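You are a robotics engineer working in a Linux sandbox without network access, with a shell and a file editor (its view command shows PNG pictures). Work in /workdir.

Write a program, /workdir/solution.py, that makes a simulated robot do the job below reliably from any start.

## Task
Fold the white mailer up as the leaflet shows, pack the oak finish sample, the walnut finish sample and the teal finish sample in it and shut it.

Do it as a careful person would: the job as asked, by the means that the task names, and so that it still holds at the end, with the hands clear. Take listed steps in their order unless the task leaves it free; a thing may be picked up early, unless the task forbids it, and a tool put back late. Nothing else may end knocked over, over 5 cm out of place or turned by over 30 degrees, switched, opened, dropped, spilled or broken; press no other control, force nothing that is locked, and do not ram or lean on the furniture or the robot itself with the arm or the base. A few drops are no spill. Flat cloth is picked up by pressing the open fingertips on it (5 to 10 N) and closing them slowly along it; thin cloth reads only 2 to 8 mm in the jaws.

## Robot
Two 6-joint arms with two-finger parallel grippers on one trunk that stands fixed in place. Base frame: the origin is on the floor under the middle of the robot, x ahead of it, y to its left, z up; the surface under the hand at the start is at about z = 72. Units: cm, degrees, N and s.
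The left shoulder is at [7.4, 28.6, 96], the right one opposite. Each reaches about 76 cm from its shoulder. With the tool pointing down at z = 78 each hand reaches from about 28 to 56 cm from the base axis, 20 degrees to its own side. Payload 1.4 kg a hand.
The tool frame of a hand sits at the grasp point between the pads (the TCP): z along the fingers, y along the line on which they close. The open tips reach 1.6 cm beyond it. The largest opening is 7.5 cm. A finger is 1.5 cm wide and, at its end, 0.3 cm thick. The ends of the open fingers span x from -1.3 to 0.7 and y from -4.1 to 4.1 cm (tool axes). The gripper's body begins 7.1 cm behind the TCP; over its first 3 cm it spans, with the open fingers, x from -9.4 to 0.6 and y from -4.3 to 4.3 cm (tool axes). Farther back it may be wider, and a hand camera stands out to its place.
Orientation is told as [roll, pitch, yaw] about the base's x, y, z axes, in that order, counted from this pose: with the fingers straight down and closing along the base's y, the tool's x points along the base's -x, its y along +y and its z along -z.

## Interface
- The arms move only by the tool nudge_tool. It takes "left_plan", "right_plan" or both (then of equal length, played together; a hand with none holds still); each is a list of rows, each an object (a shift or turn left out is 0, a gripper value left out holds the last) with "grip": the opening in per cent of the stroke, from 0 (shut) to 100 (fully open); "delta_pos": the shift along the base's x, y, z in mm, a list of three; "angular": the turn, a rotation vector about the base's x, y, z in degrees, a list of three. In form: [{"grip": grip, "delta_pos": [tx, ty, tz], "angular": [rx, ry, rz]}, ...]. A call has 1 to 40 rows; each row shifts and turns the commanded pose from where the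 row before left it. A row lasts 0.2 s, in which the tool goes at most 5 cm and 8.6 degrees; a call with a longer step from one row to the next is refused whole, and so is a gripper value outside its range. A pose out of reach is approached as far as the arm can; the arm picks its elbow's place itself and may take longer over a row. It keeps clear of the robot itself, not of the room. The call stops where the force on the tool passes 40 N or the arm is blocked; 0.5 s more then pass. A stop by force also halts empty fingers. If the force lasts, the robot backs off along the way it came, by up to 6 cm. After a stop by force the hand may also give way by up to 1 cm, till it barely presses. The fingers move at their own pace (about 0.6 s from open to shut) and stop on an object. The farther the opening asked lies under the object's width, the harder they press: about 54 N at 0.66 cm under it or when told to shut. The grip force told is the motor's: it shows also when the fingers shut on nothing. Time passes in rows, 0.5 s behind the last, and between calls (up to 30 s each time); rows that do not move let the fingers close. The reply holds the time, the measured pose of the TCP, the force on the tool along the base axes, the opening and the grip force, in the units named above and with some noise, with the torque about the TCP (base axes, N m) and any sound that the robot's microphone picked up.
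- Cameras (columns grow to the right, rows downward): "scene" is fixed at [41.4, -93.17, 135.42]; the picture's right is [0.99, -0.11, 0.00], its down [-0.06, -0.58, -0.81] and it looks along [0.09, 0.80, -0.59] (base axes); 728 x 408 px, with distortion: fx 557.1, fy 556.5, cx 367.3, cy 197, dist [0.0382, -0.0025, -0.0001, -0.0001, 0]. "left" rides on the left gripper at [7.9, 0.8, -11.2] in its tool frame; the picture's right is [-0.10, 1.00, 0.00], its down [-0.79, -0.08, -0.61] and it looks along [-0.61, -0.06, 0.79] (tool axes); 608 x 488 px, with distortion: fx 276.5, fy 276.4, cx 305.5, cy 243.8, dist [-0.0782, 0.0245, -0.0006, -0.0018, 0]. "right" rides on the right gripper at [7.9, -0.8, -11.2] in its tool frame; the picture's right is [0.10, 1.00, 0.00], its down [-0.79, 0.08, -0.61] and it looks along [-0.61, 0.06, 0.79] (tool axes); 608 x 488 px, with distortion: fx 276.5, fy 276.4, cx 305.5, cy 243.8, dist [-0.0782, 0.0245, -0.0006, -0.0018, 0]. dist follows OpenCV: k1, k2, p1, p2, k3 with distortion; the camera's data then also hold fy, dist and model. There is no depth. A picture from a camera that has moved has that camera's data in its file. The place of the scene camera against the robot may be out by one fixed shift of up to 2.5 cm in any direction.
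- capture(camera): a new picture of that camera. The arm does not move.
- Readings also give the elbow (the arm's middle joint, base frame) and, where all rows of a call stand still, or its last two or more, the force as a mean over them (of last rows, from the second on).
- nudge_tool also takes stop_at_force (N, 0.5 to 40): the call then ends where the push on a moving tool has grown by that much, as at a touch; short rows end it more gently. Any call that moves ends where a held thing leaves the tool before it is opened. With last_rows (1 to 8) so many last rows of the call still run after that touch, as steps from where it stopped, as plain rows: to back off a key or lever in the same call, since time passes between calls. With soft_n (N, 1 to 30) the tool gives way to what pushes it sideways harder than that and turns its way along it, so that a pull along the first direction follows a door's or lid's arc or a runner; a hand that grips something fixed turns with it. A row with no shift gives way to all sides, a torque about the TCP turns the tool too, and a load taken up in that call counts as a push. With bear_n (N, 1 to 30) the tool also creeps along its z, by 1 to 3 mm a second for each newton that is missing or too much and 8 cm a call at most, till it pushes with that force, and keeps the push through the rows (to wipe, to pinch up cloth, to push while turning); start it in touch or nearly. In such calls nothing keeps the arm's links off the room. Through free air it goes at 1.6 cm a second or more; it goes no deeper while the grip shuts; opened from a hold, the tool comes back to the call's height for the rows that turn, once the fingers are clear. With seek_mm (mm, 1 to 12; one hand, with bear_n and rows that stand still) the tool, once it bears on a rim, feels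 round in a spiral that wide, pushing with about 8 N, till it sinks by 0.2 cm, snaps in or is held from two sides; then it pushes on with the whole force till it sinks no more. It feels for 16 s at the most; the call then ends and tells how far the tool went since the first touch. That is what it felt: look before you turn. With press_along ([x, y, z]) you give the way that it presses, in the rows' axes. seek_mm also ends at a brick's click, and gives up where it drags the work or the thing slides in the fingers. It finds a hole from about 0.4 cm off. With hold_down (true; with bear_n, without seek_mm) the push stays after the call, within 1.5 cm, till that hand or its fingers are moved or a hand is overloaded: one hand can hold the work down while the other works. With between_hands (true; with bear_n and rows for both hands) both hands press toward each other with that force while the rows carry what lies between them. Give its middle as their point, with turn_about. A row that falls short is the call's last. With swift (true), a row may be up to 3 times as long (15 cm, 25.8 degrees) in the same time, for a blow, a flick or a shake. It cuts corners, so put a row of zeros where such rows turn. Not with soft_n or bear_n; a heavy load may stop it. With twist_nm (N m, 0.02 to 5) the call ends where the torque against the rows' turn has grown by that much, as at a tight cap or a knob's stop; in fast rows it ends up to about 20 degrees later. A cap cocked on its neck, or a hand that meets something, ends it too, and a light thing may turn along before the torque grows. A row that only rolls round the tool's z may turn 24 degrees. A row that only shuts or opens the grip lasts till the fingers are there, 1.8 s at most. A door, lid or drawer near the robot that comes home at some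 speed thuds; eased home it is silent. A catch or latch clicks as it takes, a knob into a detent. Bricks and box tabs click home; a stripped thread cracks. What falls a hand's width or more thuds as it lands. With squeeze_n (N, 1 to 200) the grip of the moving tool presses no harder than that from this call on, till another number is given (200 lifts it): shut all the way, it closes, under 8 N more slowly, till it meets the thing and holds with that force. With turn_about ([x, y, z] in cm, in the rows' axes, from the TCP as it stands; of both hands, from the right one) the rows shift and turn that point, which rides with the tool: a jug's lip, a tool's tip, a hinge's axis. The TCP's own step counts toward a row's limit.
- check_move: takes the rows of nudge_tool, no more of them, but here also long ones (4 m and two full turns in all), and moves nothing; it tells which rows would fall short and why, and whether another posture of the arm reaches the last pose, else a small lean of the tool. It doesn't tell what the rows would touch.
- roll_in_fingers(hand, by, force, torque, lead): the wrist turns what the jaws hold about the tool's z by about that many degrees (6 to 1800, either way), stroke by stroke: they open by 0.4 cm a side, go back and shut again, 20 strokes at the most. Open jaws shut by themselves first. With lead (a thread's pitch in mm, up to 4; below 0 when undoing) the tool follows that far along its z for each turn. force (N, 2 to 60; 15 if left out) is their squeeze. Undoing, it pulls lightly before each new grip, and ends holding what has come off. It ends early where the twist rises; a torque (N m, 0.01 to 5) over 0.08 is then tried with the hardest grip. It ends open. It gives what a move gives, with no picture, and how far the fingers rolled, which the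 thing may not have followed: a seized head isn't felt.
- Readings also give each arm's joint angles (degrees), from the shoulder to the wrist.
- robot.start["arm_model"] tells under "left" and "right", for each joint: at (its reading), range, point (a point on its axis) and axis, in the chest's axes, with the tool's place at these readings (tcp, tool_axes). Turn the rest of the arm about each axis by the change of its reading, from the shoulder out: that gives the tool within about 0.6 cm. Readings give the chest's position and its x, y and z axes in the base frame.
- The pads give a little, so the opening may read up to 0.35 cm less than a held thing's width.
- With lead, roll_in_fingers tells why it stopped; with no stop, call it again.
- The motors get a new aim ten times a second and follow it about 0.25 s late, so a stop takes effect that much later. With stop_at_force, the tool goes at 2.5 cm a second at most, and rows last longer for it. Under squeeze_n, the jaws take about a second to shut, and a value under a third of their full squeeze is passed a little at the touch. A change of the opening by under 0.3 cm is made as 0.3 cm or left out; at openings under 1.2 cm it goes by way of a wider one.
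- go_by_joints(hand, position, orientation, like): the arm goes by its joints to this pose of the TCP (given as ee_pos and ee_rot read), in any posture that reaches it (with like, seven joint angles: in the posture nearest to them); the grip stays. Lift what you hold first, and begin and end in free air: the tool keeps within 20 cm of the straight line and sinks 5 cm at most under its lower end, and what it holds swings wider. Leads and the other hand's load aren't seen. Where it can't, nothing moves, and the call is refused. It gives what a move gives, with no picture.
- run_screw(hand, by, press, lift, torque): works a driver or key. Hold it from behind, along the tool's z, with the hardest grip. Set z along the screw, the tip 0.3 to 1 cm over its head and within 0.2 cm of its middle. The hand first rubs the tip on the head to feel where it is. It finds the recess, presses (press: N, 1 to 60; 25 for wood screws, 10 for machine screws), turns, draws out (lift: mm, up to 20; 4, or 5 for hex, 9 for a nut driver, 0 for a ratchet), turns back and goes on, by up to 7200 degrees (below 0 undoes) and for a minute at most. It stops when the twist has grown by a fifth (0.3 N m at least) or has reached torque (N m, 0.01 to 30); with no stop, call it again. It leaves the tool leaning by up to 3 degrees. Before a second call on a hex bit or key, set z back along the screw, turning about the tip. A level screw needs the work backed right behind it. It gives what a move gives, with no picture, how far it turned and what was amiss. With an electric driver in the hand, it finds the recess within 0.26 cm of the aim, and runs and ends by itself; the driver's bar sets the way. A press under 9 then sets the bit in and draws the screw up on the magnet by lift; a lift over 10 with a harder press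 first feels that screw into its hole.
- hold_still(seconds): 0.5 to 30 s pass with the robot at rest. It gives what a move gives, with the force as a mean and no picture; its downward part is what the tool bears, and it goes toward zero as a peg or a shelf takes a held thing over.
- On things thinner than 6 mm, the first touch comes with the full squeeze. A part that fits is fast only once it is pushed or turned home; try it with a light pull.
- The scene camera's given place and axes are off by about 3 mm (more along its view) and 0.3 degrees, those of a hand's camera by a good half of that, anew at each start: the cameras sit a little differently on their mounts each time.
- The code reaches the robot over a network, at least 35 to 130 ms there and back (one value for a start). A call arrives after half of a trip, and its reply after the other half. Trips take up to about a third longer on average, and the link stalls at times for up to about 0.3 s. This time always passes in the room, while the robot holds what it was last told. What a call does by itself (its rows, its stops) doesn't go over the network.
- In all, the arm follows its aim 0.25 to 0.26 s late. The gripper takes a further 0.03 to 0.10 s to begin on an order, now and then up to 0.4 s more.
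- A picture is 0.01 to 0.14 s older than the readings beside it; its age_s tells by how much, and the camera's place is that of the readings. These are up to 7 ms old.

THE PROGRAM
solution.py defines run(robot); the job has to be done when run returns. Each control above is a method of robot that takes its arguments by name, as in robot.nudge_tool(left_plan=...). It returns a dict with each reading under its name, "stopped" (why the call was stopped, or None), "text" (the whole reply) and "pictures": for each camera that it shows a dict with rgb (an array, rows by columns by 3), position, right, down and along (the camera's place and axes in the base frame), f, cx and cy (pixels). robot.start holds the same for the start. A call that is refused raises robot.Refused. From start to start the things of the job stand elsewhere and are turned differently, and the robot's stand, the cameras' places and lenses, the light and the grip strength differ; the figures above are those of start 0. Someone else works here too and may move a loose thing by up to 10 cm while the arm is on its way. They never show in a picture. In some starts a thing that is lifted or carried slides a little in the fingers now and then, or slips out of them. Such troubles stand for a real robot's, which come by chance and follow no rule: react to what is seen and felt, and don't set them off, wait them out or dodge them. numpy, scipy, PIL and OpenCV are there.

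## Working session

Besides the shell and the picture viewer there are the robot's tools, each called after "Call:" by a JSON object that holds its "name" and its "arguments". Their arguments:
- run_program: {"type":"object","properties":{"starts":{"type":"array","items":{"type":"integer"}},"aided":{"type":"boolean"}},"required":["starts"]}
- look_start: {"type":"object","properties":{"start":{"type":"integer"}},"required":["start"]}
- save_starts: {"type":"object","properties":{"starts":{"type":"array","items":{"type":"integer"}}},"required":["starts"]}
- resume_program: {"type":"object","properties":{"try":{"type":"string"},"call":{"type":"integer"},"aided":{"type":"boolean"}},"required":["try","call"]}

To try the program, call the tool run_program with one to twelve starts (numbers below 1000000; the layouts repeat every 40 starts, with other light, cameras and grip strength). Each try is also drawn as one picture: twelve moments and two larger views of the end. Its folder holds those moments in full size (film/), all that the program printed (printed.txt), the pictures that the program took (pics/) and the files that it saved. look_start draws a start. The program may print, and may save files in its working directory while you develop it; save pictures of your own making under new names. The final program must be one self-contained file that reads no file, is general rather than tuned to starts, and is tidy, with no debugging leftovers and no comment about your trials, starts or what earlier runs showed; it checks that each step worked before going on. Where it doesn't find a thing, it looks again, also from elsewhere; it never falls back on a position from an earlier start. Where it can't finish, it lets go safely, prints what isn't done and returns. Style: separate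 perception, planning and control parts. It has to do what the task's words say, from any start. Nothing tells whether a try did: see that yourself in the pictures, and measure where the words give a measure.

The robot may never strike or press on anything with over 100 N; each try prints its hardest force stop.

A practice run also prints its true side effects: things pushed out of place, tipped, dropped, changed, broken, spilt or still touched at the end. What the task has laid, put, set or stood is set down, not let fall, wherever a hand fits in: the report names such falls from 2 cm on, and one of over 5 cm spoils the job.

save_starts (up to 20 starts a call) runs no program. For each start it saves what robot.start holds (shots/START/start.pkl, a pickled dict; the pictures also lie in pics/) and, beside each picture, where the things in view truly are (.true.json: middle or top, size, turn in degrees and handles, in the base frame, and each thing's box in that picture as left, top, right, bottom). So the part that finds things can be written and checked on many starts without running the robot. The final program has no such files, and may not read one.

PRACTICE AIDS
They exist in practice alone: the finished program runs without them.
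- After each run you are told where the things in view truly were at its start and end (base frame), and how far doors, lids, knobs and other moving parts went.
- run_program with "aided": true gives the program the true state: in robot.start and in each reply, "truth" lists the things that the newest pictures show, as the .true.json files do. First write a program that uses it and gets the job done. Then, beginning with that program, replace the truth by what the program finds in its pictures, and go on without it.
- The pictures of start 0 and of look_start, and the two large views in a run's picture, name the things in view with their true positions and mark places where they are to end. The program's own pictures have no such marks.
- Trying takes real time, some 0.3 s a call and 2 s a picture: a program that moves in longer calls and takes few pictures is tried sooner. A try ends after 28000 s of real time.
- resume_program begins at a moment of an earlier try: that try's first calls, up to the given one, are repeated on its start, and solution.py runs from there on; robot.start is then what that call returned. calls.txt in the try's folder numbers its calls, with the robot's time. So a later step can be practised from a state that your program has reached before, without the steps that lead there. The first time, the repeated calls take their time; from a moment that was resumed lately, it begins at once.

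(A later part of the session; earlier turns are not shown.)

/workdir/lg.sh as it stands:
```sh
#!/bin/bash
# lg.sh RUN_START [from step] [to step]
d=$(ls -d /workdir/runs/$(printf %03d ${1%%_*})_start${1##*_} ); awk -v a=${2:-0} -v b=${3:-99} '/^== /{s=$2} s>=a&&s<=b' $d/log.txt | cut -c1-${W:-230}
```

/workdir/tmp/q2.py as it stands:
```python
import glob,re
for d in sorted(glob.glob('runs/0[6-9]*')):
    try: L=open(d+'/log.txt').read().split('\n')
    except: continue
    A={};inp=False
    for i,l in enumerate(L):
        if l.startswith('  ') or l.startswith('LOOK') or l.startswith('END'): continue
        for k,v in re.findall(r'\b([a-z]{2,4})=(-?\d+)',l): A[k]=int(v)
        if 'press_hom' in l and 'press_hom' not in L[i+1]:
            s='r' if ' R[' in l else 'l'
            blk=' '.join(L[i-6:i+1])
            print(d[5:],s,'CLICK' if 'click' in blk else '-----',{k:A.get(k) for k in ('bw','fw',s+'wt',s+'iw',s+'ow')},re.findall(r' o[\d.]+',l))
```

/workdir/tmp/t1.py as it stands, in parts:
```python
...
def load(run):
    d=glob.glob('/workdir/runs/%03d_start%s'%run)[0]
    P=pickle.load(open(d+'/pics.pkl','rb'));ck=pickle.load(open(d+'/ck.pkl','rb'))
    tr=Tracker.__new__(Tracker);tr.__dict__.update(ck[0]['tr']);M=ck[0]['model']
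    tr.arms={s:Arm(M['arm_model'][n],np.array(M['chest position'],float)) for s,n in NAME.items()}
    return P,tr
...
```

View /workdir/runs/087_start17/film.png

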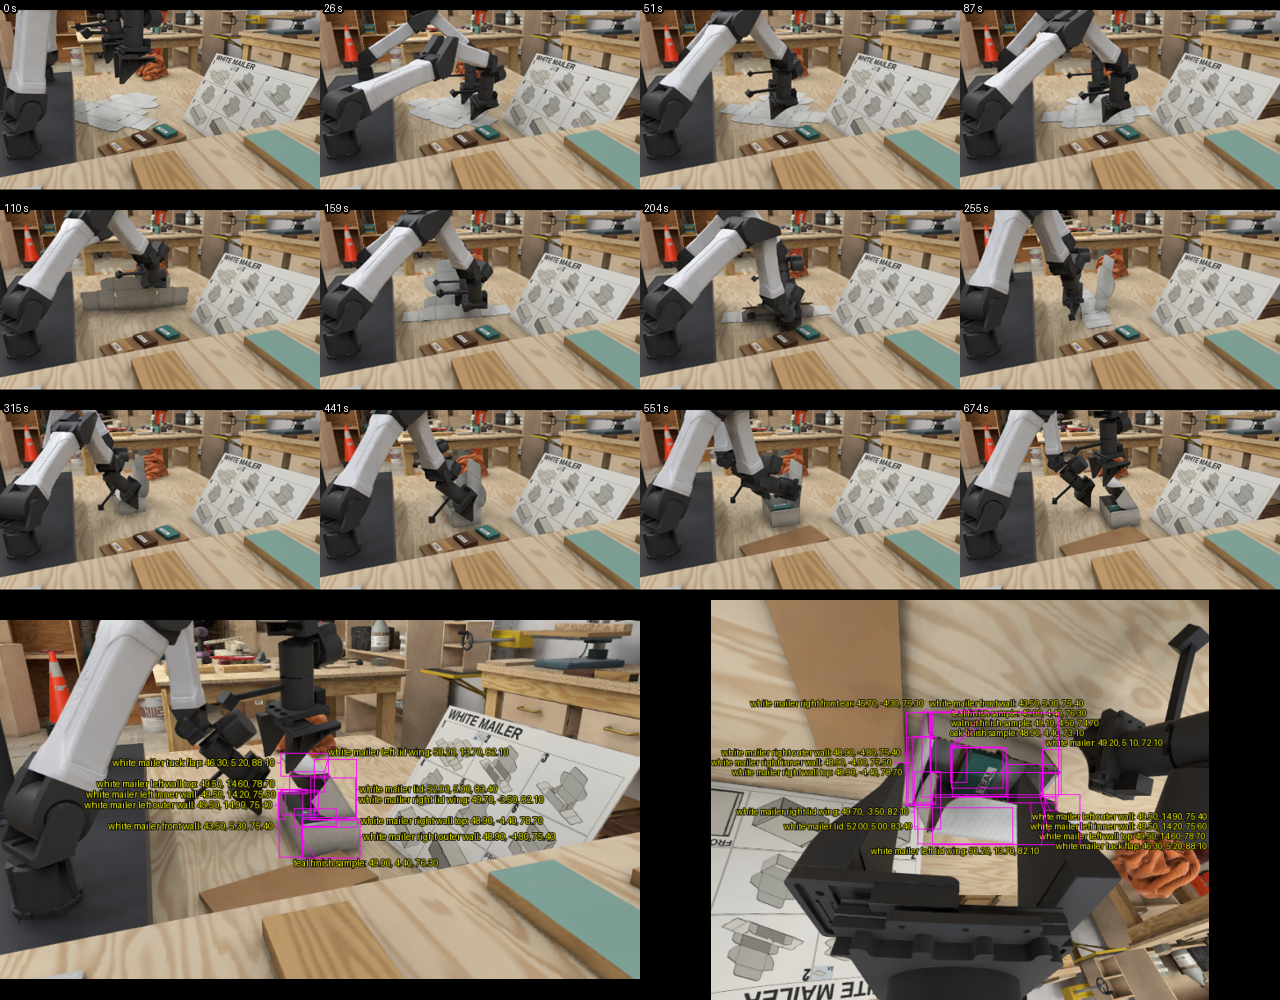

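```bash
cd /workdir && W=170 ./lg.sh 84_2 19 99 | grep -A40 shut_lid | head -50; W=170 ./lg.sh 83_21 0 99 | grep -A40 '== .*shut_lid' | head -40
```

```text
== 21 shut_lid call 353
653#354 shut_lid:1545 R[-8.1 -7.8 9.]l55
655#355 let_go:1218 L[-2. 9.5 5.1]l54 o0.9
656#356 let_go:1219 L[-2. 9.5 5.1]l54 o3.0 liw=98
657#357 let_go:1220 L[-4.3 9.2 9.8]l54 o3.0
661#358 shut_lid:1548 L[7.2 -0.2 19.8]l52 R[-6.3 -1.3 3.6]l55 lid=-1
662#359 shut_lid:1550 L[7.3 -0.2 17.1]l51 lid=2 tuck=72
665#360 shut_lid:1551 L[-0.3 -0.4 14.1]l53 lid=43 tuck=59
668#361 shut_lid:1553 R[-7.1 -1.3 14.8]l55 L[-0.5 -0.4 14.]l53 bw=91
671#362 shut_lid:1556 R[-4. -1. 10.2]l55e[-0.3 0.5 -0.1] tuck=116
672#363 shut_lid:1560 L[-0.8 -0.4 13.7]l52 R[-3.9 -1.2 9.9]l55 lid=47 tuck=118
673#364 shut_lid:1560 L[-0.8 -0.4 13.7]l52 R[-3.9 -1.2 9.9]l55
674#365 shut_lid:1560 L[-0.8 -0.4 13.7]l52 R[-3.9 -1.3 9.8]l55
675#366 shut_lid:1560 L[-1.5 -0.3 12.7]l52 R[-4. -1.5 9.1]l55 lid=55 B[0.6 -0.1 0.1]
676#367 shut_lid:1560 L[-2.1 -0.1 11.9]l52 R[-4.3 -1.6 8.2]l54 lid=61 tuck=115
677#368 shut_lid:1560 L[-2.6 0. 10.9]l52 R[-4.8 -1.4 7.5]l55 lid=68 tuck=105
679#369 shut_lid:1561 R[-11.1 -5.2 10.4]l54e[-0.1 0.3 -0.6]
681#370 shut_lid:1562 L[-3.2 0.1 7.3]l52 lid=88 tuck=91
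683#371 shut_lid:1564 L[-3.3 0.3 6.8]l52 lid=91 tuck=88
685#372 shut_lid:1564 L[-3.2 0.2 6.9]l52
703#374 shut_lid:1566 L[-3.5 3. 15.8]l52
708#375 shut_lid:1567 R[-7.3 -11.8 18.6]l10e[-0.3 0.2 -0.4] o7.5 L[-7.1 12. 19.2]l11 o7.5
LOOK 54 left share 0.92 score 136 [42.6 9.1 3.8] B[0.4 0. 0.1] lid 89/91
END t 708 cpu 31 bw=91 fw=89 lbe=90 rbe=90 rfe=90 rw=92 lfe=89 row=90 liw=98 low=90 lwt=80 riw=92 rwt=86 lw=93 lid=91 tuck=88
```

```bash
cd /workdir && W=150 ./lg.sh 87_5 6 12 | cut -c1-150 | head -130
```

```text
== 6 fold_ears(-1,) call 90
188#91 fold_ear:1235 R[9.4 -12.5 1.6]l57
189#92 fold_ear:1236 R[5.6 -13.3 1.1]l57 rbe=16
190#93 fold_ear:1236 R[4.1 -13. 1.3]l57 rbe=36
191#94 fold_ear:1236 R[2.5 -11.8 1.6]l57e[-0.3 -0. -0.6] rbe=62
192#95 fold_ear:1236 R[2. -10. 2.1]l57e[-0.3 0.1 -0.6] rbe=87
193#96 fold_ear:1236 R[2.3 -8.3 2.7]l57 rbe=109
194#97 fold_ear:1236 R[3.1 -7. 2.9]l57 bw=75 rbe=129
195#98 fold_ear:1236 R[4.1 -6.2 3.4]l57 bw=70 rbe=145
202#100 fold_ear:1238 R[0. -18. 8.6]l57 rbe=83
206#101 fold_ear:1235 R[-8. -13.6 2.8]l38
208#102 fold_ear:1236 R[-4.7 -13.1 2.9]l39 rfe=26
208#103 fold_ear:1236 R[-3.4 -12.3 2.9]l39e[-0.4 0.4 0.1] rfe=52
210#104 fold_ear:1236 R[-2.1 -11.1 2.8]l38 rfe=75
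211#105 fold_ear:1236 R[-1.8 -9.4 2.7]l38e[-0.6 -0. -0.1] rfe=103
212#106 fold_ear:1236 R[-2. -7.2 2.7]l38 rfe=131
213#107 fold_ear:1236 R[-2.9 -6.2 2.8]l38 rfe=149
220#109 fold_ear:1238 R[-0.2 -18.1 8.6]l38 rfe=86
222#110 fold_ears:1252 R[-7. -12.2 18.9]l11 o7.5
LOOK 18 right share 0.96 score 131 [37.3 14. 0.2] B[0.1 -0.1 0.1] rbe 83/83 rfe 85/86 bw 71/70 fw 89/89 lid -1/-1 rw -0/?
== 7 square_walls call 111
225#112 square_wa:1263 L[-5.3 5.2 3.7]l25 o0.3
228#113 nudge_bac:1281 R[14.8 -6.8 18.9]l62
230#114 nudge_bac:1282 R[8. -6.8 20.3]l55 bw=86
232#115 nudge_bac:1284 R[7.1 -6.7 20.2]l55 bw=89
234#116 nudge_bac:1285 R[-0.1 -17.9 19.7]l35
236#117 square_wa:1267 R[-7.2 -12.1 18.9]l11 o7.5
LOOK 19 right share 0.96 score 139 [37.4 13.9 0.1] B[0. 0. 0.3] bw 90/89 fw 89/89 lid -1/-0 rw -1/0
== 8 lock_wall(-1,) call 118
238#119 roll_side:1301 R[0.2 -25.2 3.]l41
241#120 roll_side:1302 L[-5.4 6.2 5.3]l40e[-0.2 -0. 0.5] o0.3 R[0.1 -25.3 0.8]l42 low=3 lwt=5 B[0.1 0.3 0.3] tilt10
242#121 roll_side:1303 R[-0. -20.8 0.9]l42 tilt10
245#122 roll_side:1304 L[-5.6 5.7 3.6]l25e[-0.4 0.6 -0.1] o0.3 low=1 lwt=1 riw=6 row=10 rwt=6
247#123 roll_side:1305 R[-0.2 -10.7 10.3]l39e[-0.2 -0.4 -0.6] bw=86 rbe=88 rfe=89 row=80
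248#124 roll_side:1308 R[-0.1 -9.6 10.3]l39 o3.0 rbe=90 riw=9 row=90 rwt=11
249#125 roll_side:1308 R[-0.1 -8.8 9.6]l35 o5.0 riw=14 rwt=32
250#126 roll_side:1308 R[-0.1 -8.2 8.4]l32e[-0.2 0.7 0.1] o6.5 rwt=57
251#127 roll_side:1308 R[-0.1 -8.5 6.4]l32 o6.5 riw=11 row=84 rwt=92
252#128 roll_side:1310 R[0.1 -8.4 5.4]l32 o5.5 riw=39 rwt=82
254#129 roll_side:1310 R[0.3 -7.7 3.9]l33e[-0. 0.9 0.3] o4.2 row=88 rwt=96
254#130 roll_side:1310 R[0.3 -8.2 3.6]l33e[0. 0.9 0.8] o2.5 riw=55 row=90 rwt=99
256#131 roll_side:1312 R[0.8 -7.9 2.7]l34e[0.3 0.8 1.] o3.2 rwt=97
258#132 roll_side:1313 R[0.9 -8.9 2.4]l34e[0.4 0.5 0.7] o0.9 fw=88 riw=110 rwt=70
260#133 roll_side:1314 R[2.7 -9.2 2.3]l46e[-0.3 0.1 -0.5] o1.5
263#134 press_hom:1322 R[2.9 -8.9 2.3]l48e[-0.1 0.4 0.4] o1.0
265#135 press_hom:1322 R[3. -8.7 2.1]l48e[0. 0.6 0.2] o1.0
268#136 press_hom:1322 R[2.9 -8.7 2.]l48e[-0.1 0.6 0.1] o1.0
!! TROUBLE the right wall does not click home
== 8 RECOVER call 136
271#137 let_go:1210 R[2.7 -8.9 2.1]l47 o1.0
272#138 let_go:1211 R[2.9 -8.7 2.2]l48 o3.0
273#139 let_go:1212 R[-0.5 -8.6 6.9]l47 o3.0
276#140 withdraw:932 R[-5. -9.6 26.9]l47 o3.0
278#141 withdraw:933 R[-7.1 -12. 19.]l11 o7.5
280#142 let_go:1210 L[-5.5 5.8 3.7]l24 o0.3
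282#143 let_go:1211 L[-5.5 5.8 3.7]l24 o2.9
283#144 let_go:1212 L[-5.8 8. 9.6]l24 o2.9
284#145 withdraw:932 L[-6.1 10.1 16.9]l24 o2.9
287#146 withdraw:933 L[-7.1 12.1 19.1]l11 o7.5
LOOK 20 left share 0.93 score 144 [37.5 14.5 -0.] B[0.1 -0.2 -0.2] fw 87/88 bw 87/? lid -0/-0 row 91/90 rwt 70/69 riw 108/109 rfe 90/90 rbe 90/90
LOOK 21 right share 0.90 score 125 [37.5 14.4 -0.1] B[0.1 -0.1 -0.1] fw 88/88 bw 86/? lid -1/-0 row 90/90 rwt 71/69 riw 108/109 rfe 90/90 rbe 90/90
== 9 move_to_middle call 148
296#149 hold_side:1187 R[3. -9.3 2.3]l47 o3.5
299#150 hold_side:1189 R[3. -9.2 2.2]l47 o0.9 riw=108 rwt=72 B[0.1 0.3 -0.1]
301#151 hold_side:1190 R[3.1 -9. 2.3]l47 o0.9
302#152 hold_side:1193 L[-7.1 12.1 19.]l11 o7.5
LOOK 22 left share 0.94 score 134 [37.4 14.8 -0.1] B[0.1 -0.1 -0.1] lid -0/-0
306#154 carry:1201 R[7.2 -16.9 2.3]l48e[0.1 0.7 0.2] o0.9 B[4. -7.4 0.5]
308#155 move_to_m:1369 R[3.2 -8.9 2.3]l48e[0.2 0.9 0.2] o0.9 B[-0.1 0.4 0.3]
310#156 move_to_m:1371 L[-7. 12.1 19.2]l11 o7.5
LOOK 23 left share 0.94 score 133 [41.3 7.4 0.1] B[0.2 0. 0.2] lid -0/-0 lw -1/0
== 10 fold_ears(1,) call 157
312#158 fold_ear:1235 L[8.8 12.7 1.4]l57
314#159 fold_ear:1236 L[5.3 13.6 1.2]l57 lbe=22
315#160 fold_ear:1236 L[3.6 12.9 1.2]l56 lbe=46
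316#161 fold_ear:1236 L[2.4 11.6 1.9]l56 lbe=68
317#162 fold_ear:1236 L[1.7 9.9 2.6]l57 lbe=91
318#163 fold_ear:1236 L[2.1 8.3 3.]l57 lbe=110
319#164 fold_ear:1236 L[2.8 7. 2.9]l57 lbe=130
320#165 fold_ear:1236 L[3.5 6.3 3.2]l57 lbe=146
327#167 fold_ear:1238 L[-0.4 18. 8.6]l56e[-0.4 0. -0.4]
331#168 fold_ear:1235 L[-7.9 13.3 3.]l39
332#169 fold_ear:1236 L[-4.9 13.4 2.9]l39 lbe=84 lfe=17 B[0.4 -0.1 -1.]
333#170 fold_ear:1236 L[-3.5 12.5 3.]l39 lfe=42
334#171 fold_ear:1236 L[-2.6 11.2 2.9]l39e[-0.6 -0.3 0.1] lfe=69
335#172 fold_ear:1236 L[-2. 9.4 2.8]l39e[-0.8 -0.2 -0.] lfe=104
336#173 fold_ear:1236 L[-2. 7.2 2.7]l38 lfe=135
337#174 fold_ear:1236 L[-2.6 6.2 2.7]l38 lfe=149
338#175 fold_ear:1236 L[-3.1 6.1 2.8]l38 fw=83
345#177 fold_ear:1238 L[-0.4 18. 8.8]l38
347#178 fold_ears:1252 L[-7.3 12. 19.]l10 o7.5 lfe=88
LOOK 24 left share 0.85 score 118 [41.5 7.2 -0.4] B[0.2 0. 0.2] lbe 84/? lfe 87/88 bw 86/86 fw 83/83 lid -0/-0 lw -1/0
== 11 clear_wing(1,) call 179
== 12 lock_wall(1,) call 179
351#180 roll_side:1301 L[-0.1 25.4 2.9]l42
354#181 roll_side:1302 R[3.3 -9.9 2.3]l49e[0.2 0.4 0.3] o0.9 L[-0.1 25.4 0.9]l42 B[0.2 -0.3 0.8] tilt12
355#182 roll_side:1303 L[-0.1 21. 0.7]l42 tilt12
357#183 roll_side:1304 R[3.4 -9.4 2.3]l48e[0.3 0.5 0.2] o0.9 liw=6 low=12 lwt=7
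360#184 roll_side:1305 L[0.2 10.3 10.6]l39 lbe=89 low=85
361#185 roll_side:1308 L[0.2 9.6 10.1]l39 o2.9 lbe=90 lfe=90 liw=13 low=90 lwt=16
362#186 roll_side:1308 L[0.2 9.2 9.3]l35 o5.0 lwt=38
363#187 roll_side:1308 L[0.1 8.8 8.2]l32 o6.5 lwt=63
364#188 roll_side:1308 L[-0. 8.7 6.7]l32 o6.6 liw=17 lwt=81
365#189 roll_side:1310 L[0.2 8.5 5.1]l32 o5.5 liw=37 lwt=87
366#190 roll_side:1310 L[0.5 8. 3.9]l33e[0.2 -0.6 0.3] o4.2 liw=47 lwt=89
367#191 roll_side:1310 L[0.6 8.6 3.2]l33e[0.3 -0.5 0.4] o2.6 liw=66
368#192 roll_side:1312 L[1. 8.2 2.2]l34e[0.5 -0.5 0.5] o3.2 liw=65 lwt=90
370#193 roll_side:1313 L[1.1 9.1 2.3]l34e[0.6 -0.3 0.6] o0.8 liw=110 lwt=70 B[0.4 -0.3 -0.4]
372#194 roll_side:1314 L[3.1 9.2 2.9]l47 o1.5
375#195 press_hom:1322 L[3.3 9.2 2.7]l48e[0.3 -0.2 0.8] o0.9
377#196 press_hom:1322 L[3.3 9. 2.7]l48e[0.4 -0.4 0.8] o0.9
380#197 press_hom:1322 L[3.4 9. 2.6]l49e[0.4 -0.4 0.7] o0.9
!! TROUBLE the left wall does not click home
== 12 RECOVER call 197
END t 380 cpu 20 bw=86 fw=83 lbe=90 rbe=90 rfe=89 low=90 lwt=70 riw=108 row=90 rwt=72 lfe=90 liw=110
```

```bash
cd /workdir && python tmp/q2.py 2>&1 | tail -40; W=150 ./lg.sh 87_11 5 6 | head -75
```

```text
072_start21 r ----- {'bw': 81, 'fw': 93, 'rwt': 59, 'riw': 120, 'row': 90} [' o0.9']
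075_start21 l CLICK {'bw': 92, 'fw': None, 'lwt': 61, 'liw': 119, 'low': 90} []
080_start21 l ----- {'bw': 90, 'fw': 88, 'lwt': 29, 'liw': -1, 'low': 0} []
081_start21 l CLICK {'bw': None, 'fw': None, 'lwt': 83, 'liw': 97, 'low': 90} [' o0.9']
081_start21 r CLICK {'bw': None, 'fw': None, 'rwt': 80, 'riw': 101, 'row': 89} [' o0.9']
084_start2 l CLICK {'bw': 86, 'fw': 87, 'lwt': 80, 'liw': 102, 'low': 90} [' o0.9']
084_start2 r CLICK {'bw': 87, 'fw': 87, 'rwt': 86, 'riw': 95, 'row': 90} [' o0.9']
084_start33 l CLICK {'bw': 85, 'fw': 89, 'lwt': 80, 'liw': 101, 'low': 89} [' o0.9']
084_start33 r CLICK {'bw': 87, 'fw': 89, 'rwt': 80, 'riw': 99, 'row': 89} [' o0.9']
084_start33 r ----- {'bw': 89, 'fw': 89, 'rwt': 82, 'riw': 99, 'row': 89} [' o0.9']
084_start33 r ----- {'bw': 89, 'fw': 89, 'rwt': 90, 'riw': 90, 'row': 89} [' o0.9']
084_start5 l ----- {'bw': 85, 'fw': 92, 'lwt': 70, 'liw': 109, 'low': 90} [' o1.1']
084_start5 l ----- {'bw': 84, 'fw': 88, 'lwt': 149, 'liw': -19, 'low': 0} [' o2.3']
086_start11 r ----- {'bw': 82, 'fw': 88, 'rwt': 71, 'riw': 109, 'row': 90} [' o0.9']
086_start5 r ----- {'bw': 84, 'fw': 90, 'rwt': 69, 'riw': 105, 'row': 89} [' o1.3']
087_start0 r ----- {'bw': 89, 'fw': 87, 'rwt': 75, 'riw': 96, 'row': 90} [' o1.7']
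087_start13 r CLICK {'bw': 87, 'fw': 89, 'rwt': 81, 'riw': 99, 'row': 90} [' o0.9']
087_start13 l CLICK {'bw': 88, 'fw': 89, 'lwt': 81, 'liw': 100, 'low': 90} [' o0.9']
087_start17 r CLICK {'bw': 88, 'fw': 88, 'rwt': 83, 'riw': 99, 'row': 89} [' o0.9']
087_start17 l CLICK {'bw': 88, 'fw': 88, 'lwt': 79, 'liw': 100, 'low': 90} [' o0.9']
087_start5 r ----- {'bw': 86, 'fw': 88, 'rwt': 70, 'riw': 110, 'row': 90} [' o1.0']
087_start5 l ----- {'bw': 86, 'fw': 83, 'lwt': 70, 'liw': 110, 'low': 90} [' o0.9']
087_start7 r ----- {'bw': 88, 'fw': 88, 'rwt': 74, 'riw': 97, 'row': 88} [' o1.7']
087_start7 r ----- {'bw': 92, 'fw': 88, 'rwt': 68, 'riw': 74, 'row': 2} [' o0.3']
== 5 hold_front_wall call 126
224#127 hold_fron:1160 R[-36. -2.2 21.8]l0 o7.5
227#128 hold_fron:1162 L[-7. 8.1 17.2]l23 o5.0
229#129 hold_fron:1165 L[-6.2 5. 3.8]l27 o5.0
232#130 hold_fron:1166 L[-6.3 5. 3.8]l27 o0.2 fw=80
238#131 carry:1201 L[11.8 9.6 3.8]l25 o0.2 bw=82 fw=90 B[8.5 2.7 -73.6]
240#132 hold_fron:1171 L[-5.7 5. 3.8]l25 o0.2 B[0. 0. 0.6]
242#133 hold_fron:1173 R[-7.2 -12.3 19.]l10 o7.5
LOOK 28 right share 0.90 score 104 [39.5 20. 0.3] B[0.1 0. 0.3] bw 82/82 fw 88/89 lid -1/-1
== 6 fold_ears(-1,) call 134
245#135 fold_ear:1235 R[9.9 -12.1 2.2]l58e[0.3 0.1 0.7]
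246#136 fold_ear:1236 R[5.8 -13.7 1.2]l58e[-0.4 -0.2 -0.3] rbe=14
248#137 fold_ear:1236 R[3.8 -13.7 0.5]l56e[-0.4 -0.8 -1.1] bw=80 rbe=24
248#138 fold_ear:1236 R[2.4 -12.4 0.6]l55e[-0.9 -0.8 -1.5] bw=77 rbe=44 B[0.2 0.1 1.5]
249#139 fold_ear:1236 R[1.6 -10.6 1.1]l55e[-1.4 -0.3 -1.5] bw=72 rbe=66
250#140 fold_ear:1236 R[1.9 -9.4 1.5]l55e[-1.4 -0.3 -1.6] bw=67 rbe=81
251#141 fold_ear:1236 R[2.5 -8.4 2.]l55e[-1.1 -0. -1.1] bw=58 rbe=90 B[0.4 0.3 2.6] tilt2
252#142 fold_ear:1236 R[3. -7.4 2.3]l56e[-0.8 0.2 -0.8] bw=50 rbe=101 tilt2
253#143 fold_ear:1236 R[4. -6.7 2.9]l57 bw=33 rbe=110 tilt3
260#145 fold_ear:1238 R[0.3 -17.7 8.8]l57 bw=49 lbe=-9 rbe=63
264#146 fold_ear:1235 R[-7.9 -13.4 2.8]l38
265#147 fold_ear:1236 R[-4.5 -13.1 3.1]l39 bw=51 rfe=18
266#148 fold_ear:1236 R[-2.9 -12. 3.2]l39e[-0.2 0.5 0.4] rfe=51
267#149 fold_ear:1236 R[-1.9 -10.4 2.7]l38 rfe=83
268#150 fold_ear:1236 R[-1.7 -8.8 2.6]l37 rfe=110
269#151 fold_ear:1236 R[-2.1 -7.2 2.6]l38 rfe=134
270#152 fold_ear:1236 R[-2.7 -6.5 2.6]l38 rfe=147
271#153 fold_ear:1236 R[-2.8 -6.4 2.7]l37
271#154 fold_ear:1236 R[-2.8 -6.4 2.7]l38
272#155 fold_ear:1236 R[-2.7 -6.4 2.8]l38
273#156 fold_ear:1236 R[-2.9 -6.3 2.7]l38
280#158 fold_ear:1238 R[0.1 -17.8 8.7]l38 rfe=88 B[0.3 0.2 1.5]
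282#159 fold_ears:1252 R[-6.8 -11.8 19.2]l11 o7.5
LOOK 29 right share 0.81 score 75 [39.6 20.4 1.9] B[0.2 -0.1 -0.2] rbe 16/63 rfe 87/88 bw 77/51 fw 89/89 lid -1/? rw -0/? lbe -24/-9
288#161 fold_ear:1235 R[7.1 -13.7 1.7]l57
289#162 fold_ear:1236 R[3.1 -12.3 1.4]l58e[-0.7 0.4 -0.4]
290#163 fold_ear:1236 R[2.4 -10.6 2.]l57e[-0.1 0.1 -0.6] rbe=65
291#164 fold_ear:1236 R[2.1 -9.1 2.1]l56e[-0.2 -0.2 -1.] rbe=81
292#165 fold_ear:1236 R[2.4 -7.7 2.1]l56e[-0.5 -0.1 -1.] bw=47 rbe=101
293#166 fold_ear:1236 R[3.3 -6.9 2.4]l56e[-0.5 -0.2 -0.7] bw=36 rbe=114
294#167 fold_ear:1236 R[3.9 -6.5 2.3]l56e[-0.4 -0.4 -0.8] bw=27 rbe=121
294#168 fold_ear:1236 R[4.1 -6.4 2.3]l56e[-0.1 -0.4 -0.8] bw=23 rbe=122
295#169 fold_ear:1236 R[4.3 -6.3 2.5]l56e[0.1 -0.5 -0.6] bw=21
302#171 fold_ear:1238 R[0.2 -17.9 8.9]l57 bw=32 lbe=-3 rbe=72
305#172 fold_ears:1252 R[-6.9 -11.8 19.2]l11 o7.5
LOOK 30 right share 0.88 score 91 [39.6 20.4 2.] B[0.1 -0.1 0.3] rbe -18/72 rfe 87/88 bw 75/33 fw 88/88 lid -1/? rw -0/? lbe -24/-3
310#174 fold_ear:1235 R[10.1 -12.6 2.2]l59e[0.5 0.1 0.7]
311#175 fold_ear:1236 R[6.4 -13.8 1.2]l57 B[-0.4 -0.3 -2.5]
312#176 fold_ear:1236 R[3.8 -13. 0.7]l57e[-1. 0. -0.8]
313#177 fold_ear:1236 R[2.9 -11.3 1.8]l57e[-0.3 -0. -0.5]
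314#178 fold_ear:1236 R[2.4 -9.8 2.3]l57e[-0.2 -0.1 -0.6] rbe=80
315#179 fold_ear:1236 R[2.4 -8.3 2.1]l56e[-0.4 -0.2 -1.] rbe=99
316#180 fold_ear:1236 R[3. -7.4 2.1]l55e[-0.5 -0.3 -1.] bw=29 rbe=112
317#181 fold_ear:1236 R[3.9 -6.8 2.]l55e[-0.4 -0.5 -1.1] bw=21 rbe=120 B[-0. -0.1 -0.8]
318#182 fold_ear:1236 R[4.7 -6.6 2.1]l55e[-0. -0.8 -1.] bw=15 rbe=123 B[0.1 -0. 0.3]
318#183 fold_ear:1236 R[4.8 -6.3 2.]l55e[0.3 -0.9 -1.1] bw=13
326#185 fold_ear:1238 R[0.2 -17.9 8.6]l57 bw=23 rbe=74
328#186 fold_ears:1252 R[-7.1 -12. 18.9]l11 o7.5
LOOK 31 right share 0.86 score 87 [39.8 20.4 2.1] B[0.1 -0.1 0.2] rbe -18/74 rfe 86/88 bw 82/23 fw 88/88 lid -0/? rw -0/? lbe -24/-2
!! TROUBLE the right back ear does not stay folded
== 6 RECOVER call 187
331#188 withdraw:932 R[-7.2 -12. 18.9]l11 o7.5
333#189 withdraw:933 R[-6.9 -11.9 18.9]l11 o7.5
334#190 let_go:1210 L[-5.7 5. 3.8]l25 o0.2
336#191 let_go:1211 L[-5.8 5. 3.8]l25 o3.0 fw=81 tilt16
337#192 let_go:1212 L[-5.8 6.9 9.7]l25 o3.0 bw=25 fw=76 B[-0.8 0.3 -1.5] tilt25
338#193 withdraw:932 L[-5.8 9.9 17.1]l25 o3.0 lbe=-5 tilt26
341#194 withdraw:933 L[-7.2 11.9 19.1]l11 o7.5 tilt26
LOOK 32 left share 0.63 score 35 [41.1 21.5 -0.2] B[-2.3 -0.7 1.4] tilt26 fw 69/76 bw 96/? lid 1/? row -1/1 rwt -0/0 riw -0/-0 rfe 86/88 rbe -18/73 lb
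LOOK 33 right FAILED [41.1 21.5 -0.2] B[-2.3 -0.7 1.4] tilt26 fw 69/76 bw 96/? lid 1/? row -1/1 rwt -0/0 riw -0/-0 rfe 86/88 rbe -18/73 lbe -24/-5
== 5 hold_front_wall call 196
361#197 hold_fron:1160 R[-8.6 -45.2 21.6]l0 o7.5 tilt26
363#198 hold_fron:1162 L[-6.9 7.9 17.1]l22 o5.0 tilt26
365#199 hold_fron:1165 L[-6.7 5. 3.7]l32 o5.0 lbe=-3 tilt22
368#200 hold_fron:1166 L[-6.7 4.9 3.6]l33 o0.8 bw=27 fw=57 lbe=-1 B[-1.8 -0.7 0.2] tilt18
```

```bash
cd /workdir && for r in 87_13 87_17 84_2 87_0; do echo "## $r"; W=170 ./lg.sh $r 0 99 | grep -E 'roll_side|press_hom|lock_wall' | awk '/lock_wall\(/{n=0} {n++; if(n>9||n==1) print}' | cut -c1-170; done
```

```text
## 87_13
== 8 lock_wall(-1,) call 125
258#134 roll_side:1308 R[-0.1 -8.5 6.2]l31 o6.5 row=86 rwt=93
259#135 roll_side:1310 R[0.1 -8.1 5.1]l32 o5.5 riw=36 rwt=88
260#136 roll_side:1310 R[0.6 -7.7 4.]l34e[0.3 0.9 0.4] o4.2 row=88 rwt=98
261#137 roll_side:1310 R[0.8 -8.2 3.5]l34e[0.5 0.9 0.7] o2.6 riw=55 row=90
262#138 roll_side:1312 R[1. -7.9 2.5]l34e[0.5 0.8 0.8] o3.2
264#139 roll_side:1313 R[0.9 -8.5 2.5]l34e[0.4 0.9 0.8] o1.8 riw=87 rwt=81
268#141 roll_side:1314 R[3. -9.3 2.8]l47 o1.5 bw=87 riw=99 B[0.3 0.6 0.6] stopped in row 8 (right hand): the held thing left the tool; the commanded pose is now the measu
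271#142 press_hom:1322 R[3.1 -9. 2.9]l48e[0.1 0.3 0.9] o0.9 heard: click, click
273#143 press_hom:1322 R[3.2 -8.9 2.9]l49e[0.2 0.4 1.] o0.9
276#144 press_hom:1324 R[3.1 -9.1 2.7]l49e[0.1 0.2 0.8] o0.9
277#145 lock_wall:1353 R[3. -9.2 2.7]l49 o0.9
280#146 lock_wall:1354 R[3.2 -8.9 2.9]l49 o0.9
287#150 lock_wall:1357 L[-7.6 12.1 18.7]l11e[-0.6 0.1 -0.3] o7.5
== 12 lock_wall(1,) call 178
351#187 roll_side:1308 L[-0.1 8.9 6.5]l32 o6.5 liw=11 lwt=90
352#188 roll_side:1310 L[0.1 8.5 5.]l32 o5.5 liw=25 low=88 lwt=98
353#189 roll_side:1310 L[0.5 8. 3.9]l33e[0.2 -0.6 0.3] o4.2 liw=37
354#190 roll_side:1310 L[0.6 8.7 3.3]l33e[0.3 -0.4 0.5] o2.6 liw=58
355#191 roll_side:1312 L[1. 8.3 2.2]l34e[0.5 -0.4 0.5] o3.2
357#192 roll_side:1313 L[1. 9.3 2.2]l34e[0.5 -0.1 0.5] o0.8 liw=107 low=90 lwt=73 B[0.3 -0.2 -0.3]
359#193 roll_side:1314 L[3. 9.4 2.8]l47 o1.4 liw=100 lwt=80
362#194 press_hom:1322 L[2.9 9.3 2.5]l47e[-0. -0.1 0.6] o0.9 lwt=81 heard: click, click
364#195 press_hom:1322 L[3.1 9.2 2.6]l49e[0.1 -0.2 0.7] o0.9
366#196 press_hom:1324 L[3. 9.3 2.5]l48e[0.1 -0. 0.5] o0.9
372#200 lock_wall:1357 L[-7. 12. 19.1]l10 o7.5
## 87_17
== 8 lock_wall(-1,) call 152
300#161 roll_side:1308 R[-0.1 -8.6 6.2]l31 o6.5 row=87 rwt=94
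302#162 roll_side:1310 R[0.1 -8.2 5.3]l32 o5.5 riw=32 rwt=91
303#163 roll_side:1310 R[0.4 -7.7 3.9]l33e[0.1 0.9 0.3] o4.3 riw=37 row=89 rwt=98
304#164 roll_side:1310 R[0.5 -8.1 3.4]l34e[0.2 1. 0.6] o2.7 riw=59
305#165 roll_side:1312 R[0.7 -7.8 2.7]l34e[0.2 0.9 1.] o3.2 riw=55
307#166 roll_side:1313 R[0.8 -8.9 2.7]l34e[0.3 0.5 1.] o0.8 bw=88 riw=106 rwt=74 B[0.2 0.7 1.4]
309#167 roll_side:1314 R[2.7 -9.1 2.1]l45e[-0.3 0.3 -0.7] o1.5 riw=99 rwt=81 heard: click, click
312#168 press_hom:1322 R[2.7 -8.8 1.9]l47e[-0.3 0.5 -0.] o0.9
315#169 press_hom:1322 R[2.7 -8.5 1.9]l47e[-0.3 0.8 -0.] o0.9 rwt=83
318#170 press_hom:1324 R[2.7 -8.9 1.9]l46e[-0.3 0.5 -0.] o0.9
319#171 lock_wall:1353 R[2.7 -9.1 1.9]l46 o0.9
323#172 lock_wall:1354 R[2.6 -8.5 1.8]l46 o0.9
330#176 lock_wall:1357 L[-7.2 11.9 19.1]l11 o7.5
== 12 lock_wall(1,) call 203
395#212 roll_side:1308 L[-0.3 9. 6.5]l32e[-0.3 0.6 -0.1] o6.5 liw=11 lwt=92
396#213 roll_side:1310 L[0. 8.6 5.]l32 o5.5 liw=26 low=88 lwt=98
397#214 roll_side:1310 L[0.5 7.9 3.9]l34e[0.2 -0.7 0.3] o4.2 liw=36
399#215 roll_side:1310 L[0.7 8.6 3.3]l34e[0.4 -0.5 0.5] o2.7 liw=60
400#216 roll_side:1312 L[1. 8.2 2.2]l34e[0.5 -0.5 0.5] o3.2 liw=57
402#217 roll_side:1313 L[1. 9.2 2.2]l34e[0.5 -0.2 0.5] o0.8 liw=106 low=90 lwt=74 B[0.3 -0.2 0.1]
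404#218 roll_side:1314 L[3. 9.3 2.9]l47 o1.6 liw=100 lwt=79
407#219 press_hom:1322 L[3.2 9.2 2.9]l49e[0.2 -0.1 1.] o0.9 heard: click, click
409#220 press_hom:1322 L[3.3 9.2 3.]l49e[0.4 -0.2 1.1] o0.9
411#221 press_hom:1324 L[3.2 9.3 2.8]l49e[0.2 -0.1 0.9] o0.9
417#225 lock_wall:1357 L[-7.2 12. 19.3]l10 o7.5
## 84_2
== 9 lock_wall(1,) call 186
355#195 roll_side:1298 L[-0. 8.7 6.7]l32 o6.5 low=88 lwt=89
356#196 roll_side:1300 L[0.1 8.6 5.]l32 o5.5 liw=34 lwt=90
357#197 roll_side:1300 L[0.3 8.4 3.8]l33 o4.2 liw=39 lwt=98
358#198 roll_side:1300 L[0.5 9.2 3.1]l33 o2.4 liw=63
359#199 roll_side:1302 L[0.8 8.7 2.2]l34 o3.2 liw=59
361#200 roll_side:1303 L[0.7 9.8 2.2]l34e[0.2 0.4 0.5] o0.9 liw=107 lwt=74
363#201 roll_side:1304 L[3. 9.5 2.9]l47 o1.5 liw=102 lwt=78
366#202 press_hom:1312 L[3. 9.7 2.8]l48e[0.1 0.3 0.9] o0.9 low=90 lwt=80 heard: click, click
368#203 press_hom:1314 L[3.1 9.7 2.7]l49e[0.1 0.3 0.8] o0.9
369#204 press_hom:1315 L[3.3 9.8 2.8]l49e[0.3 0.5 0.8] o0.9
371#205 lock_wall:1358 L[3.2 10. 2.8]l49 o0.9
374#206 lock_wall:1359 L[3.5 9.6 2.9]l49 o0.9
380#210 lock_wall:1362 R[-6.9 -11.9 18.9]l11 o7.5 bw=87
== 11 lock_wall(-1,) call 220
414#229 roll_side:1298 R[-0.1 -9.1 6.1]l32e[-0.1 -0.7 -0.6] o6.5 rwt=99
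414#230 roll_side:1300 R[0.2 -8.1 4.9]l33 o5.5 riw=22
416#231 roll_side:1300 R[0.6 -7.9 4.]l34e[0.3 0.7 0.4] o4.2 riw=34
416#232 roll_side:1300 R[0.6 -8.7 3.5]l34e[0.3 0.4 0.7] o2.6 riw=55
418#233 roll_side:1302 R[0.9 -8.4 2.3]l34e[0.4 0.3 0.6] o3.2
419#234 roll_side:1303 R[1. -9.3 2.4]l34e[0.5 0.1 0.7] o0.9 riw=107 rwt=73 B[0.2 0.3 0.3]
422#235 roll_side:1304 R[2.9 -9.3 2.3]l47 o1.5 riw=100 rwt=80
424#236 press_hom:1312 R[3.2 -9.3 2.2]l48 o0.9 heard: click, click
427#237 press_hom:1314 R[3.2 -9.1 2.1]l48 o0.9 riw=95 rwt=86
429#238 press_hom:1315 R[3.2 -9.3 2.1]l48 o0.9
431#239 lock_wall:1358 R[3.1 -9.4 2.1]l48 o0.9
434#240 lock_wall:1359 R[3.2 -9. 2.1]l48 o0.9
441#244 lock_wall:1362 L[-7. 12.1 18.9]l11 o7.5 bw=89 fw=89
## 87_0
== 8 lock_wall(-1,) call 137
276#146 roll_side:1308 R[-0.1 -8.5 6.6]l32 o6.5 riw=11 row=87 rwt=90
277#147 roll_side:1310 R[0. -8.2 5.3]l32 o5.5 riw=37 rwt=85
278#148 roll_side:1310 R[0.4 -7.5 4.2]l34e[0.1 1.1 0.6] o4.2 riw=41 rwt=91
279#149 roll_side:1310 R[0.6 -8. 3.7]l34e[0.3 1.1 0.9] o2.6 riw=53 row=90 rwt=99
280#150 roll_side:1312 R[0.8 -7.8 2.7]l34e[0.3 0.9 1.] o3.2
282#151 roll_side:1313 R[0.8 -8.4 2.7]l34e[0.3 1. 1.] o1.8 riw=86 rwt=82
285#152 roll_side:1314 R[1.6 -8.6 2.7]l45e[-1.4 0.8 -0.1] o1.6 fw=87 riw=96 rwt=75 B[0.7 1.1 2.7]
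287#153 press_hom:1322 R[2.2 -8.3 2.1]l46e[-0.8 1. 0.2] o1.6
290#154 press_hom:1322 R[2.2 -8.2 1.8]l46e[-0.7 1.1 -0.1] o1.7
292#155 press_hom:1322 R[2.3 -8.2 1.8]l47e[-0.7 1.2 -0.1] o1.7
```

```bash
cd /workdir && python - <<'E'
import pickle,json
P=pickle.load(open('runs/087_start5/pics.pkl','rb'))
for i in (20,21):
    print(i,P[i]['where'])
    for n,t in P[i]['truth'].items():
        if 'right' in n or n=='white mailer' or 'back wall' in n or 'front wall' in n: print(json.dumps(t)[:420])
E
ls shots/5; python - <<'E'
import json,glob
for f in glob.glob('/workdir/shots/5/pics/*left*.true.json'):
    d=json.load(open(f))
    for t in (d if isinstance(d,list) else d['things']):
        if 'inner' in t['name'] or 'top' in t['name']: print(t)
E
```

```text
20 recover:942
{"name": "white mailer", "centre": [38.4, 14.3, 72.1], "size": [19.6, 11.3, 0.3], "yaw": -90.0, "tilt": 0, "foot_top_z": [72.0, 72.3]}
{"name": "white mailer right wall top", "centre": [38.4, 4.8, 78.8], "moves": "turns", "axis": [-1.0, 0.0, 0.0], "pivot": [38.4, 4.5, 78.7], "now": 69.3, "shut_open": [90.0, 0.0]}
{"name": "white mailer right lid wing", "centre": [44.9, 3.2, 84.1], "handles": [[44.9, 0.8, 85.2]], "moves": "turns", "axis": [-0.07, 0.0, -1.0], "pivot": [44.8, 5.6, 84.0], "now": 0.1, "shut_open": [90.0, 0.0]}
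{"name": "white mailer right front ear", "centre": [35.1, 4.8, 75.3], "handles": [[37.1, 4.8, 75.0]], "moves": "turns", "axis": [-0.03, 0.0, 1.0], "pivot": [32.6, 4.8, 75.5], "now": 89.5, "shut_open": [90.0, 0.0]}
{"name": "white mailer right inner wall", "centre": [38.4, 5.2, 75.7], "handles": [[38.4, 5.2, 73.3]], "moves": "turns", "axis": [-1.0, 0.0, 0.0], "pivot": [38.4, 5.1, 78.9], "now": 109.4, "shut_open": [90.0, 0.0]}
{"name": "white mailer right outer wall", "centre": [38.4, 4.5, 75.4], "moves": "turns", "axis": [-1.0, 0.0, 0.0], "pivot": [38.4, 4.5, 72.1], "now": 89.9, "shut_open": [90.0, 0.0]}
{"name": "white mailer right back ear", "centre": [41.7, 4.8, 75.4], "handles": [[39.8, 4.8, 75.2]], "moves": "turns", "axis": [-0.07, 0.0, -1.0], "pivot": [44.2, 4.8, 75.5], "now": 89.5, "shut_open": [90.0, 0.0]}
{"name": "white mailer front wall", "centre": [32.6, 14.3, 75.4], "moves": "turns", "axis": [0.0, 1.0, 0.0], "pivot": [32.7, 14.3, 72.1], "now": 88.1, "shut_open": [90.0, 0.0]}
21 recover:942
{"name": "white mailer", "centre": [38.4, 14.3, 72.1], "size": [19.6, 11.3, 0.3], "yaw": -90.0, "tilt": 0, "foot_top_z": [72.0, 72.3]}
{"name": "white mailer right wall top", "centre": [38.4, 4.8, 78.8], "moves": "turns", "axis": [-1.0, 0.0, 0.0], "pivot": [38.4, 4.5, 78.7], "now": 69.3, "shut_open": [90.0, 0.0]}
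{"name": "white mailer right lid wing", "centre": [44.9, 3.2, 84.1], "handles": [[44.9, 0.8, 85.2]], "moves": "turns", "axis": [-0.07, 0.0, -1.0], "pivot": [44.8, 5.6, 84.0], "now": 0.1, "shut_open": [90.0, 0.0]}
{"name": "white mailer right front ear", "centre": [35.1, 4.8, 75.3], "handles": [[37.1, 4.8, 75.0]], "moves": "turns", "axis": [-0.03, 0.0, 1.0], "pivot": [32.6, 4.8, 75.5], "now": 89.5, "shut_open": [90.0, 0.0]}
{"name": "white mailer right inner wall", "centre": [38.4, 5.2, 75.7], "handles": [[38.4, 5.2, 73.3]], "moves": "turns", "axis": [-1.0, 0.0, 0.0], "pivot": [38.4, 5.1, 78.9], "now": 109.4, "shut_open": [90.0, 0.0]}
{"name": "white mailer right outer wall", "centre": [38.4, 4.5, 75.4], "moves": "turns", "axis": [-1.0, 0.0, 0.0], "pivot": [38.4, 4.5, 72.1], "now": 89.9, "shut_open": [90.0, 0.0]}
{"name": "white mailer right back ear", "centre": [41.7, 4.8, 75.4], "handles": [[39.8, 4.8, 75.2]], "moves": "turns", "axis": [-0.07, 0.0, -1.0], "pivot": [44.2, 4.8, 75.5], "now": 89.5, "shut_open": [90.0, 0.0]}
{"name": "white mailer front wall", "centre": [32.6, 14.3, 75.4], "moves": "turns", "axis": [0.0, 1.0, 0.0], "pivot": [32.7, 14.3, 72.1], "now": 88.1, "shut_open": [90.0, 0.0]}
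pics
start.pkl
{'name': 'white mailer left wall top', 'centre': [28.9, 25.9, 72.1], 'moves': 'turns', 'axis': [0.87, 0.49, 0.0], 'pivot': [29.1, 25.6, 72.1], 'now': 0.0, 'shut_open': [90.0, 0.0], 'box': [436, 24, 473, 126]}
{'name': 'white mailer right wall top', 'centre': [45.3, -3.2, 72.1], 'moves': 'turns', 'axis': [-0.87, -0.49, 0.0], 'pivot': [45.1, -2.8, 72.1], 'now': 0.0, 'shut_open': [90.0, 0.0], 'box': [190, 201, 248, 256]}
```

```bash
cd /workdir && cat > tmp/q4.py <<'E'
import pickle,glob,numpy as np
for d in sorted(glob.glob('runs/08[1-7]_start*')):
    try: P=pickle.load(open(d+'/pics.pkl','rb'))
    except Exception: continue
    last={}
    for i,p in enumerate(P):
        T={n.replace('white mailer ',''):t.get('now') for n,t in p['truth'].items()}
        for s in ('left','right'):
            v=[T.get(f'{s} {k}') for k in ('outer wall','wall top','inner wall')]
            if None in v or v[0]<80: continue
            if last.get(s) and np.abs(np.array(v)-last[s]).max()<.5: continue
            last[s]=v
            a=np.radians(np.cumsum(v)); y=9.83+6.5*np.cos(a[0])+.67*np.cos(a[1])+6.58*np.cos(a[2]); z=.15+6.5*np.sin(a[0])+.67*np.sin(a[1])+6.58*np.sin(a[2])
            print(d[5:],i,p['where'],s,v,'tab y %.2f z %.2f'%(y,z),[T.get(k) for k in ('back wall','front wall',f'{s} back ear',f'{s} front ear')])
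E
python tmp/q4.py
python - <<'E'
import pickle,cv2,numpy as np
P=pickle.load(open('/workdir/runs/087_start5/pics.pkl','rb'))
ims=[cv2.imdecode(P[i]['png'],1) for i in (20,3)]
cv2.imwrite('/workdir/tmp/a.png',np.hstack(ims))
E
rm -f z.png; cp tmp/a.png z.png
```

```text
081_start21 1 lock_wall:1239 left [90.3, 83.4, 97.0] tab y 9.21 z 0.14 [90.1, 87.9, 89.8, 89.9]
081_start21 2 lock_wall:1239 right [90.4, 80.7, 99.7] tab y 9.21 z 0.17 [89.4, 88.5, 89.9, 89.9]
081_start21 3 move_to_m:1250 right [89.7, 80.5, 99.8] tab y 9.20 z 0.18 [89.4, 89.0, 89.5, 89.5]
081_start21 5 ready_to_:1373 right [89.6, 80.8, 98.5] tab y 9.09 z 0.18 [None, None, 89.5, 89.5]
081_start21 6 pick:1351 left [89.6, 83.6, 95.8] tab y 9.10 z 0.15 [None, 89.3, 89.5, 89.5]
081_start21 9 hold_left:1280 left [90.1, 83.6, 96.8] tab y 9.21 z 0.14 [89.3, 89.4, 89.6, 89.6]
081_start21 11 fold_tuck:1315 left [90.0, 84.1, 96.3] tab y 9.21 z 0.14 [89.3, 89.5, 89.6, 89.6]
081_start21 12 shut_lid:1416 left [89.6, 83.9, 95.4] tab y 9.08 z 0.15 [None, None, 89.5, 89.5]
082_start21 0 fold_tuck:1320 left [90.4, 83.7, 96.7] tab y 9.21 z 0.14 [89.4, 89.4, 90.0, 90.0]
082_start21 1 shut_lid:1425 left [89.6, 83.4, 95.9] tab y 9.08 z 0.15 [None, None, None, 89.5]
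082_start21 1 shut_lid:1425 right [89.6, 95.0, 84.4] tab y 9.09 z 0.02 [None, None, None, 89.5]
083_start21 0 x_1:1591 left [90.4, 83.7, 96.6] tab y 9.20 z 0.14 [91.1, 89.4, None, 90.0]
083_start21 3 shut_lid:1425 left [89.6, 83.4, 95.9] tab y 9.08 z 0.15 [91.1, 89.3, None, None]
083_start21 3 shut_lid:1425 right [89.6, 80.8, 98.5] tab y 9.09 z 0.18 [91.1, 89.3, None, None]
084_start2 28 lock_wall:1362 left [89.7, 80.2, 100.1] tab y 9.20 z 0.19 [87.1, 88.0, 89.5, 89.5]
084_start2 30 lock_wall:1362 right [90.3, 86.8, 93.6] tab y 9.21 z 0.10 [89.1, 89.1, 89.8, 89.8]
084_start2 31 move_to_m:1375 right [89.6, 86.9, 93.6] tab y 9.22 z 0.11 [89.1, 89.2, 89.5, 89.5]
084_start2 33 pick:1502 left [89.6, 80.5, 98.8] tab y 9.09 z 0.19 [89.0, 89.3, 89.5, None]
084_start2 34 recover:960 right [89.6, 86.9, 92.4] tab y 9.08 z 0.11 [None, None, None, 89.5]
084_start2 50 hold_side:1202 left [89.7, 80.8, 99.6] tab y 9.21 z 0.18 [89.3, 89.4, 89.5, None]
084_start2 51 fold_wing:1386 left [90.4, 80.8, 99.5] tab y 9.20 z 0.17 [91.1, 89.1, 90.0, None]
084_start2 54 shut_lid:1569 left [89.6, 80.8, 98.5] tab y 9.09 z 0.18 [None, None, None, None]
084_start33 24 lock_wall:1362 left [89.8, 80.3, 100.1] tab y 9.22 z 0.19 [87.3, 88.4, 89.5, 89.5]
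084_start33 26 recover:960 left [89.6, 80.5, 98.8] tab y 9.09 z 0.19 [None, None, None, 89.5]
084_start33 26 recover:960 right [89.6, 81.4, 97.9] tab y 9.09 z 0.18 [None, None, None, 89.5]
084_start33 28 hold_side:1202 left [90.0, 81.2, 99.2] tab y 9.21 z 0.17 [89.2, 89.2, 89.5, 89.5]
084_start33 29 recover:960 left [89.6, 81.2, 98.1] tab y 9.09 z 0.18 [None, None, None, 89.5]
084_start33 29 recover:960 right [89.6, 82.6, 96.7] tab y 9.09 z 0.16 [None, None, None, 89.5]
084_start33 31 hold_side:1202 left [89.8, 81.6, 98.8] tab y 9.21 z 0.17 [89.5, 89.4, 89.5, 89.5]
087_start13 22 lock_wall:1357 right [90.1, 81.1, 99.2] tab y 9.20 z 0.17 [87.9, 88.7, 89.6, 89.6]
087_start13 25 lock_wall:1357 right [89.8, 81.7, 98.6] tab y 9.20 z 0.17 [89.0, 89.1, 89.5, 89.5]
087_start13 27 pick:1497 left [89.6, 81.4, 97.9] tab y 9.09 z 0.18 [None, None, 89.5, 89.5]
087_start13 28 pack:1461 right [89.6, 81.9, 97.4] tab y 9.09 z 0.17 [None, 89.3, 89.5, 89.5]
087_start17 27 lock_wall:1357 right [90.0, 82.9, 97.5] tab y 9.21 z 0.15 [88.0, 88.0, 89.6, 89.6]
087_start17 30 lock_wall:1357 right [89.7, 83.9, 96.5] tab y 9.21 z 0.14 [88.9, 88.9, 89.5, 89.5]
087_start17 32 pick:1497 left [89.6, 80.7, 98.6] tab y 9.09 z 0.18 [None, None, 89.5, 89.5]
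087_start17 33 pack:1461 right [89.6, 84.0, 95.4] tab y 9.09 z 0.15 [None, 89.3, 89.5, 89.5]
087_start17 44 hold_side:1193 left [89.8, 80.9, 99.4] tab y 9.20 z 0.18 [89.2, 89.4, 89.5, 89.5]
087_start17 46 fold_tuck:1408 left [89.8, 81.4, 99.0] tab y 9.21 z 0.17 [90.0, 89.4, 89.5, 89.5]
087_start17 47 shut_lid:1564 left [89.6, 81.5, 97.8] tab y 9.09 z 0.17 [None, None, None, 89.5]
087_start5 20 recover:942 right [89.9, 69.3, 109.4] tab y 9.05 z 0.31 [None, 88.1, 89.5, 89.5]
087_start5 22 hold_side:1193 right [90.0, 71.9, 108.2] tab y 9.20 z 0.28 [85.9, 87.3, 89.6, 89.6]
087_start5 24 fold_ears:1252 right [89.9, 72.4, 107.8] tab y 9.21 z 0.27 [85.8, 82.7, 89.5, 89.5]
```

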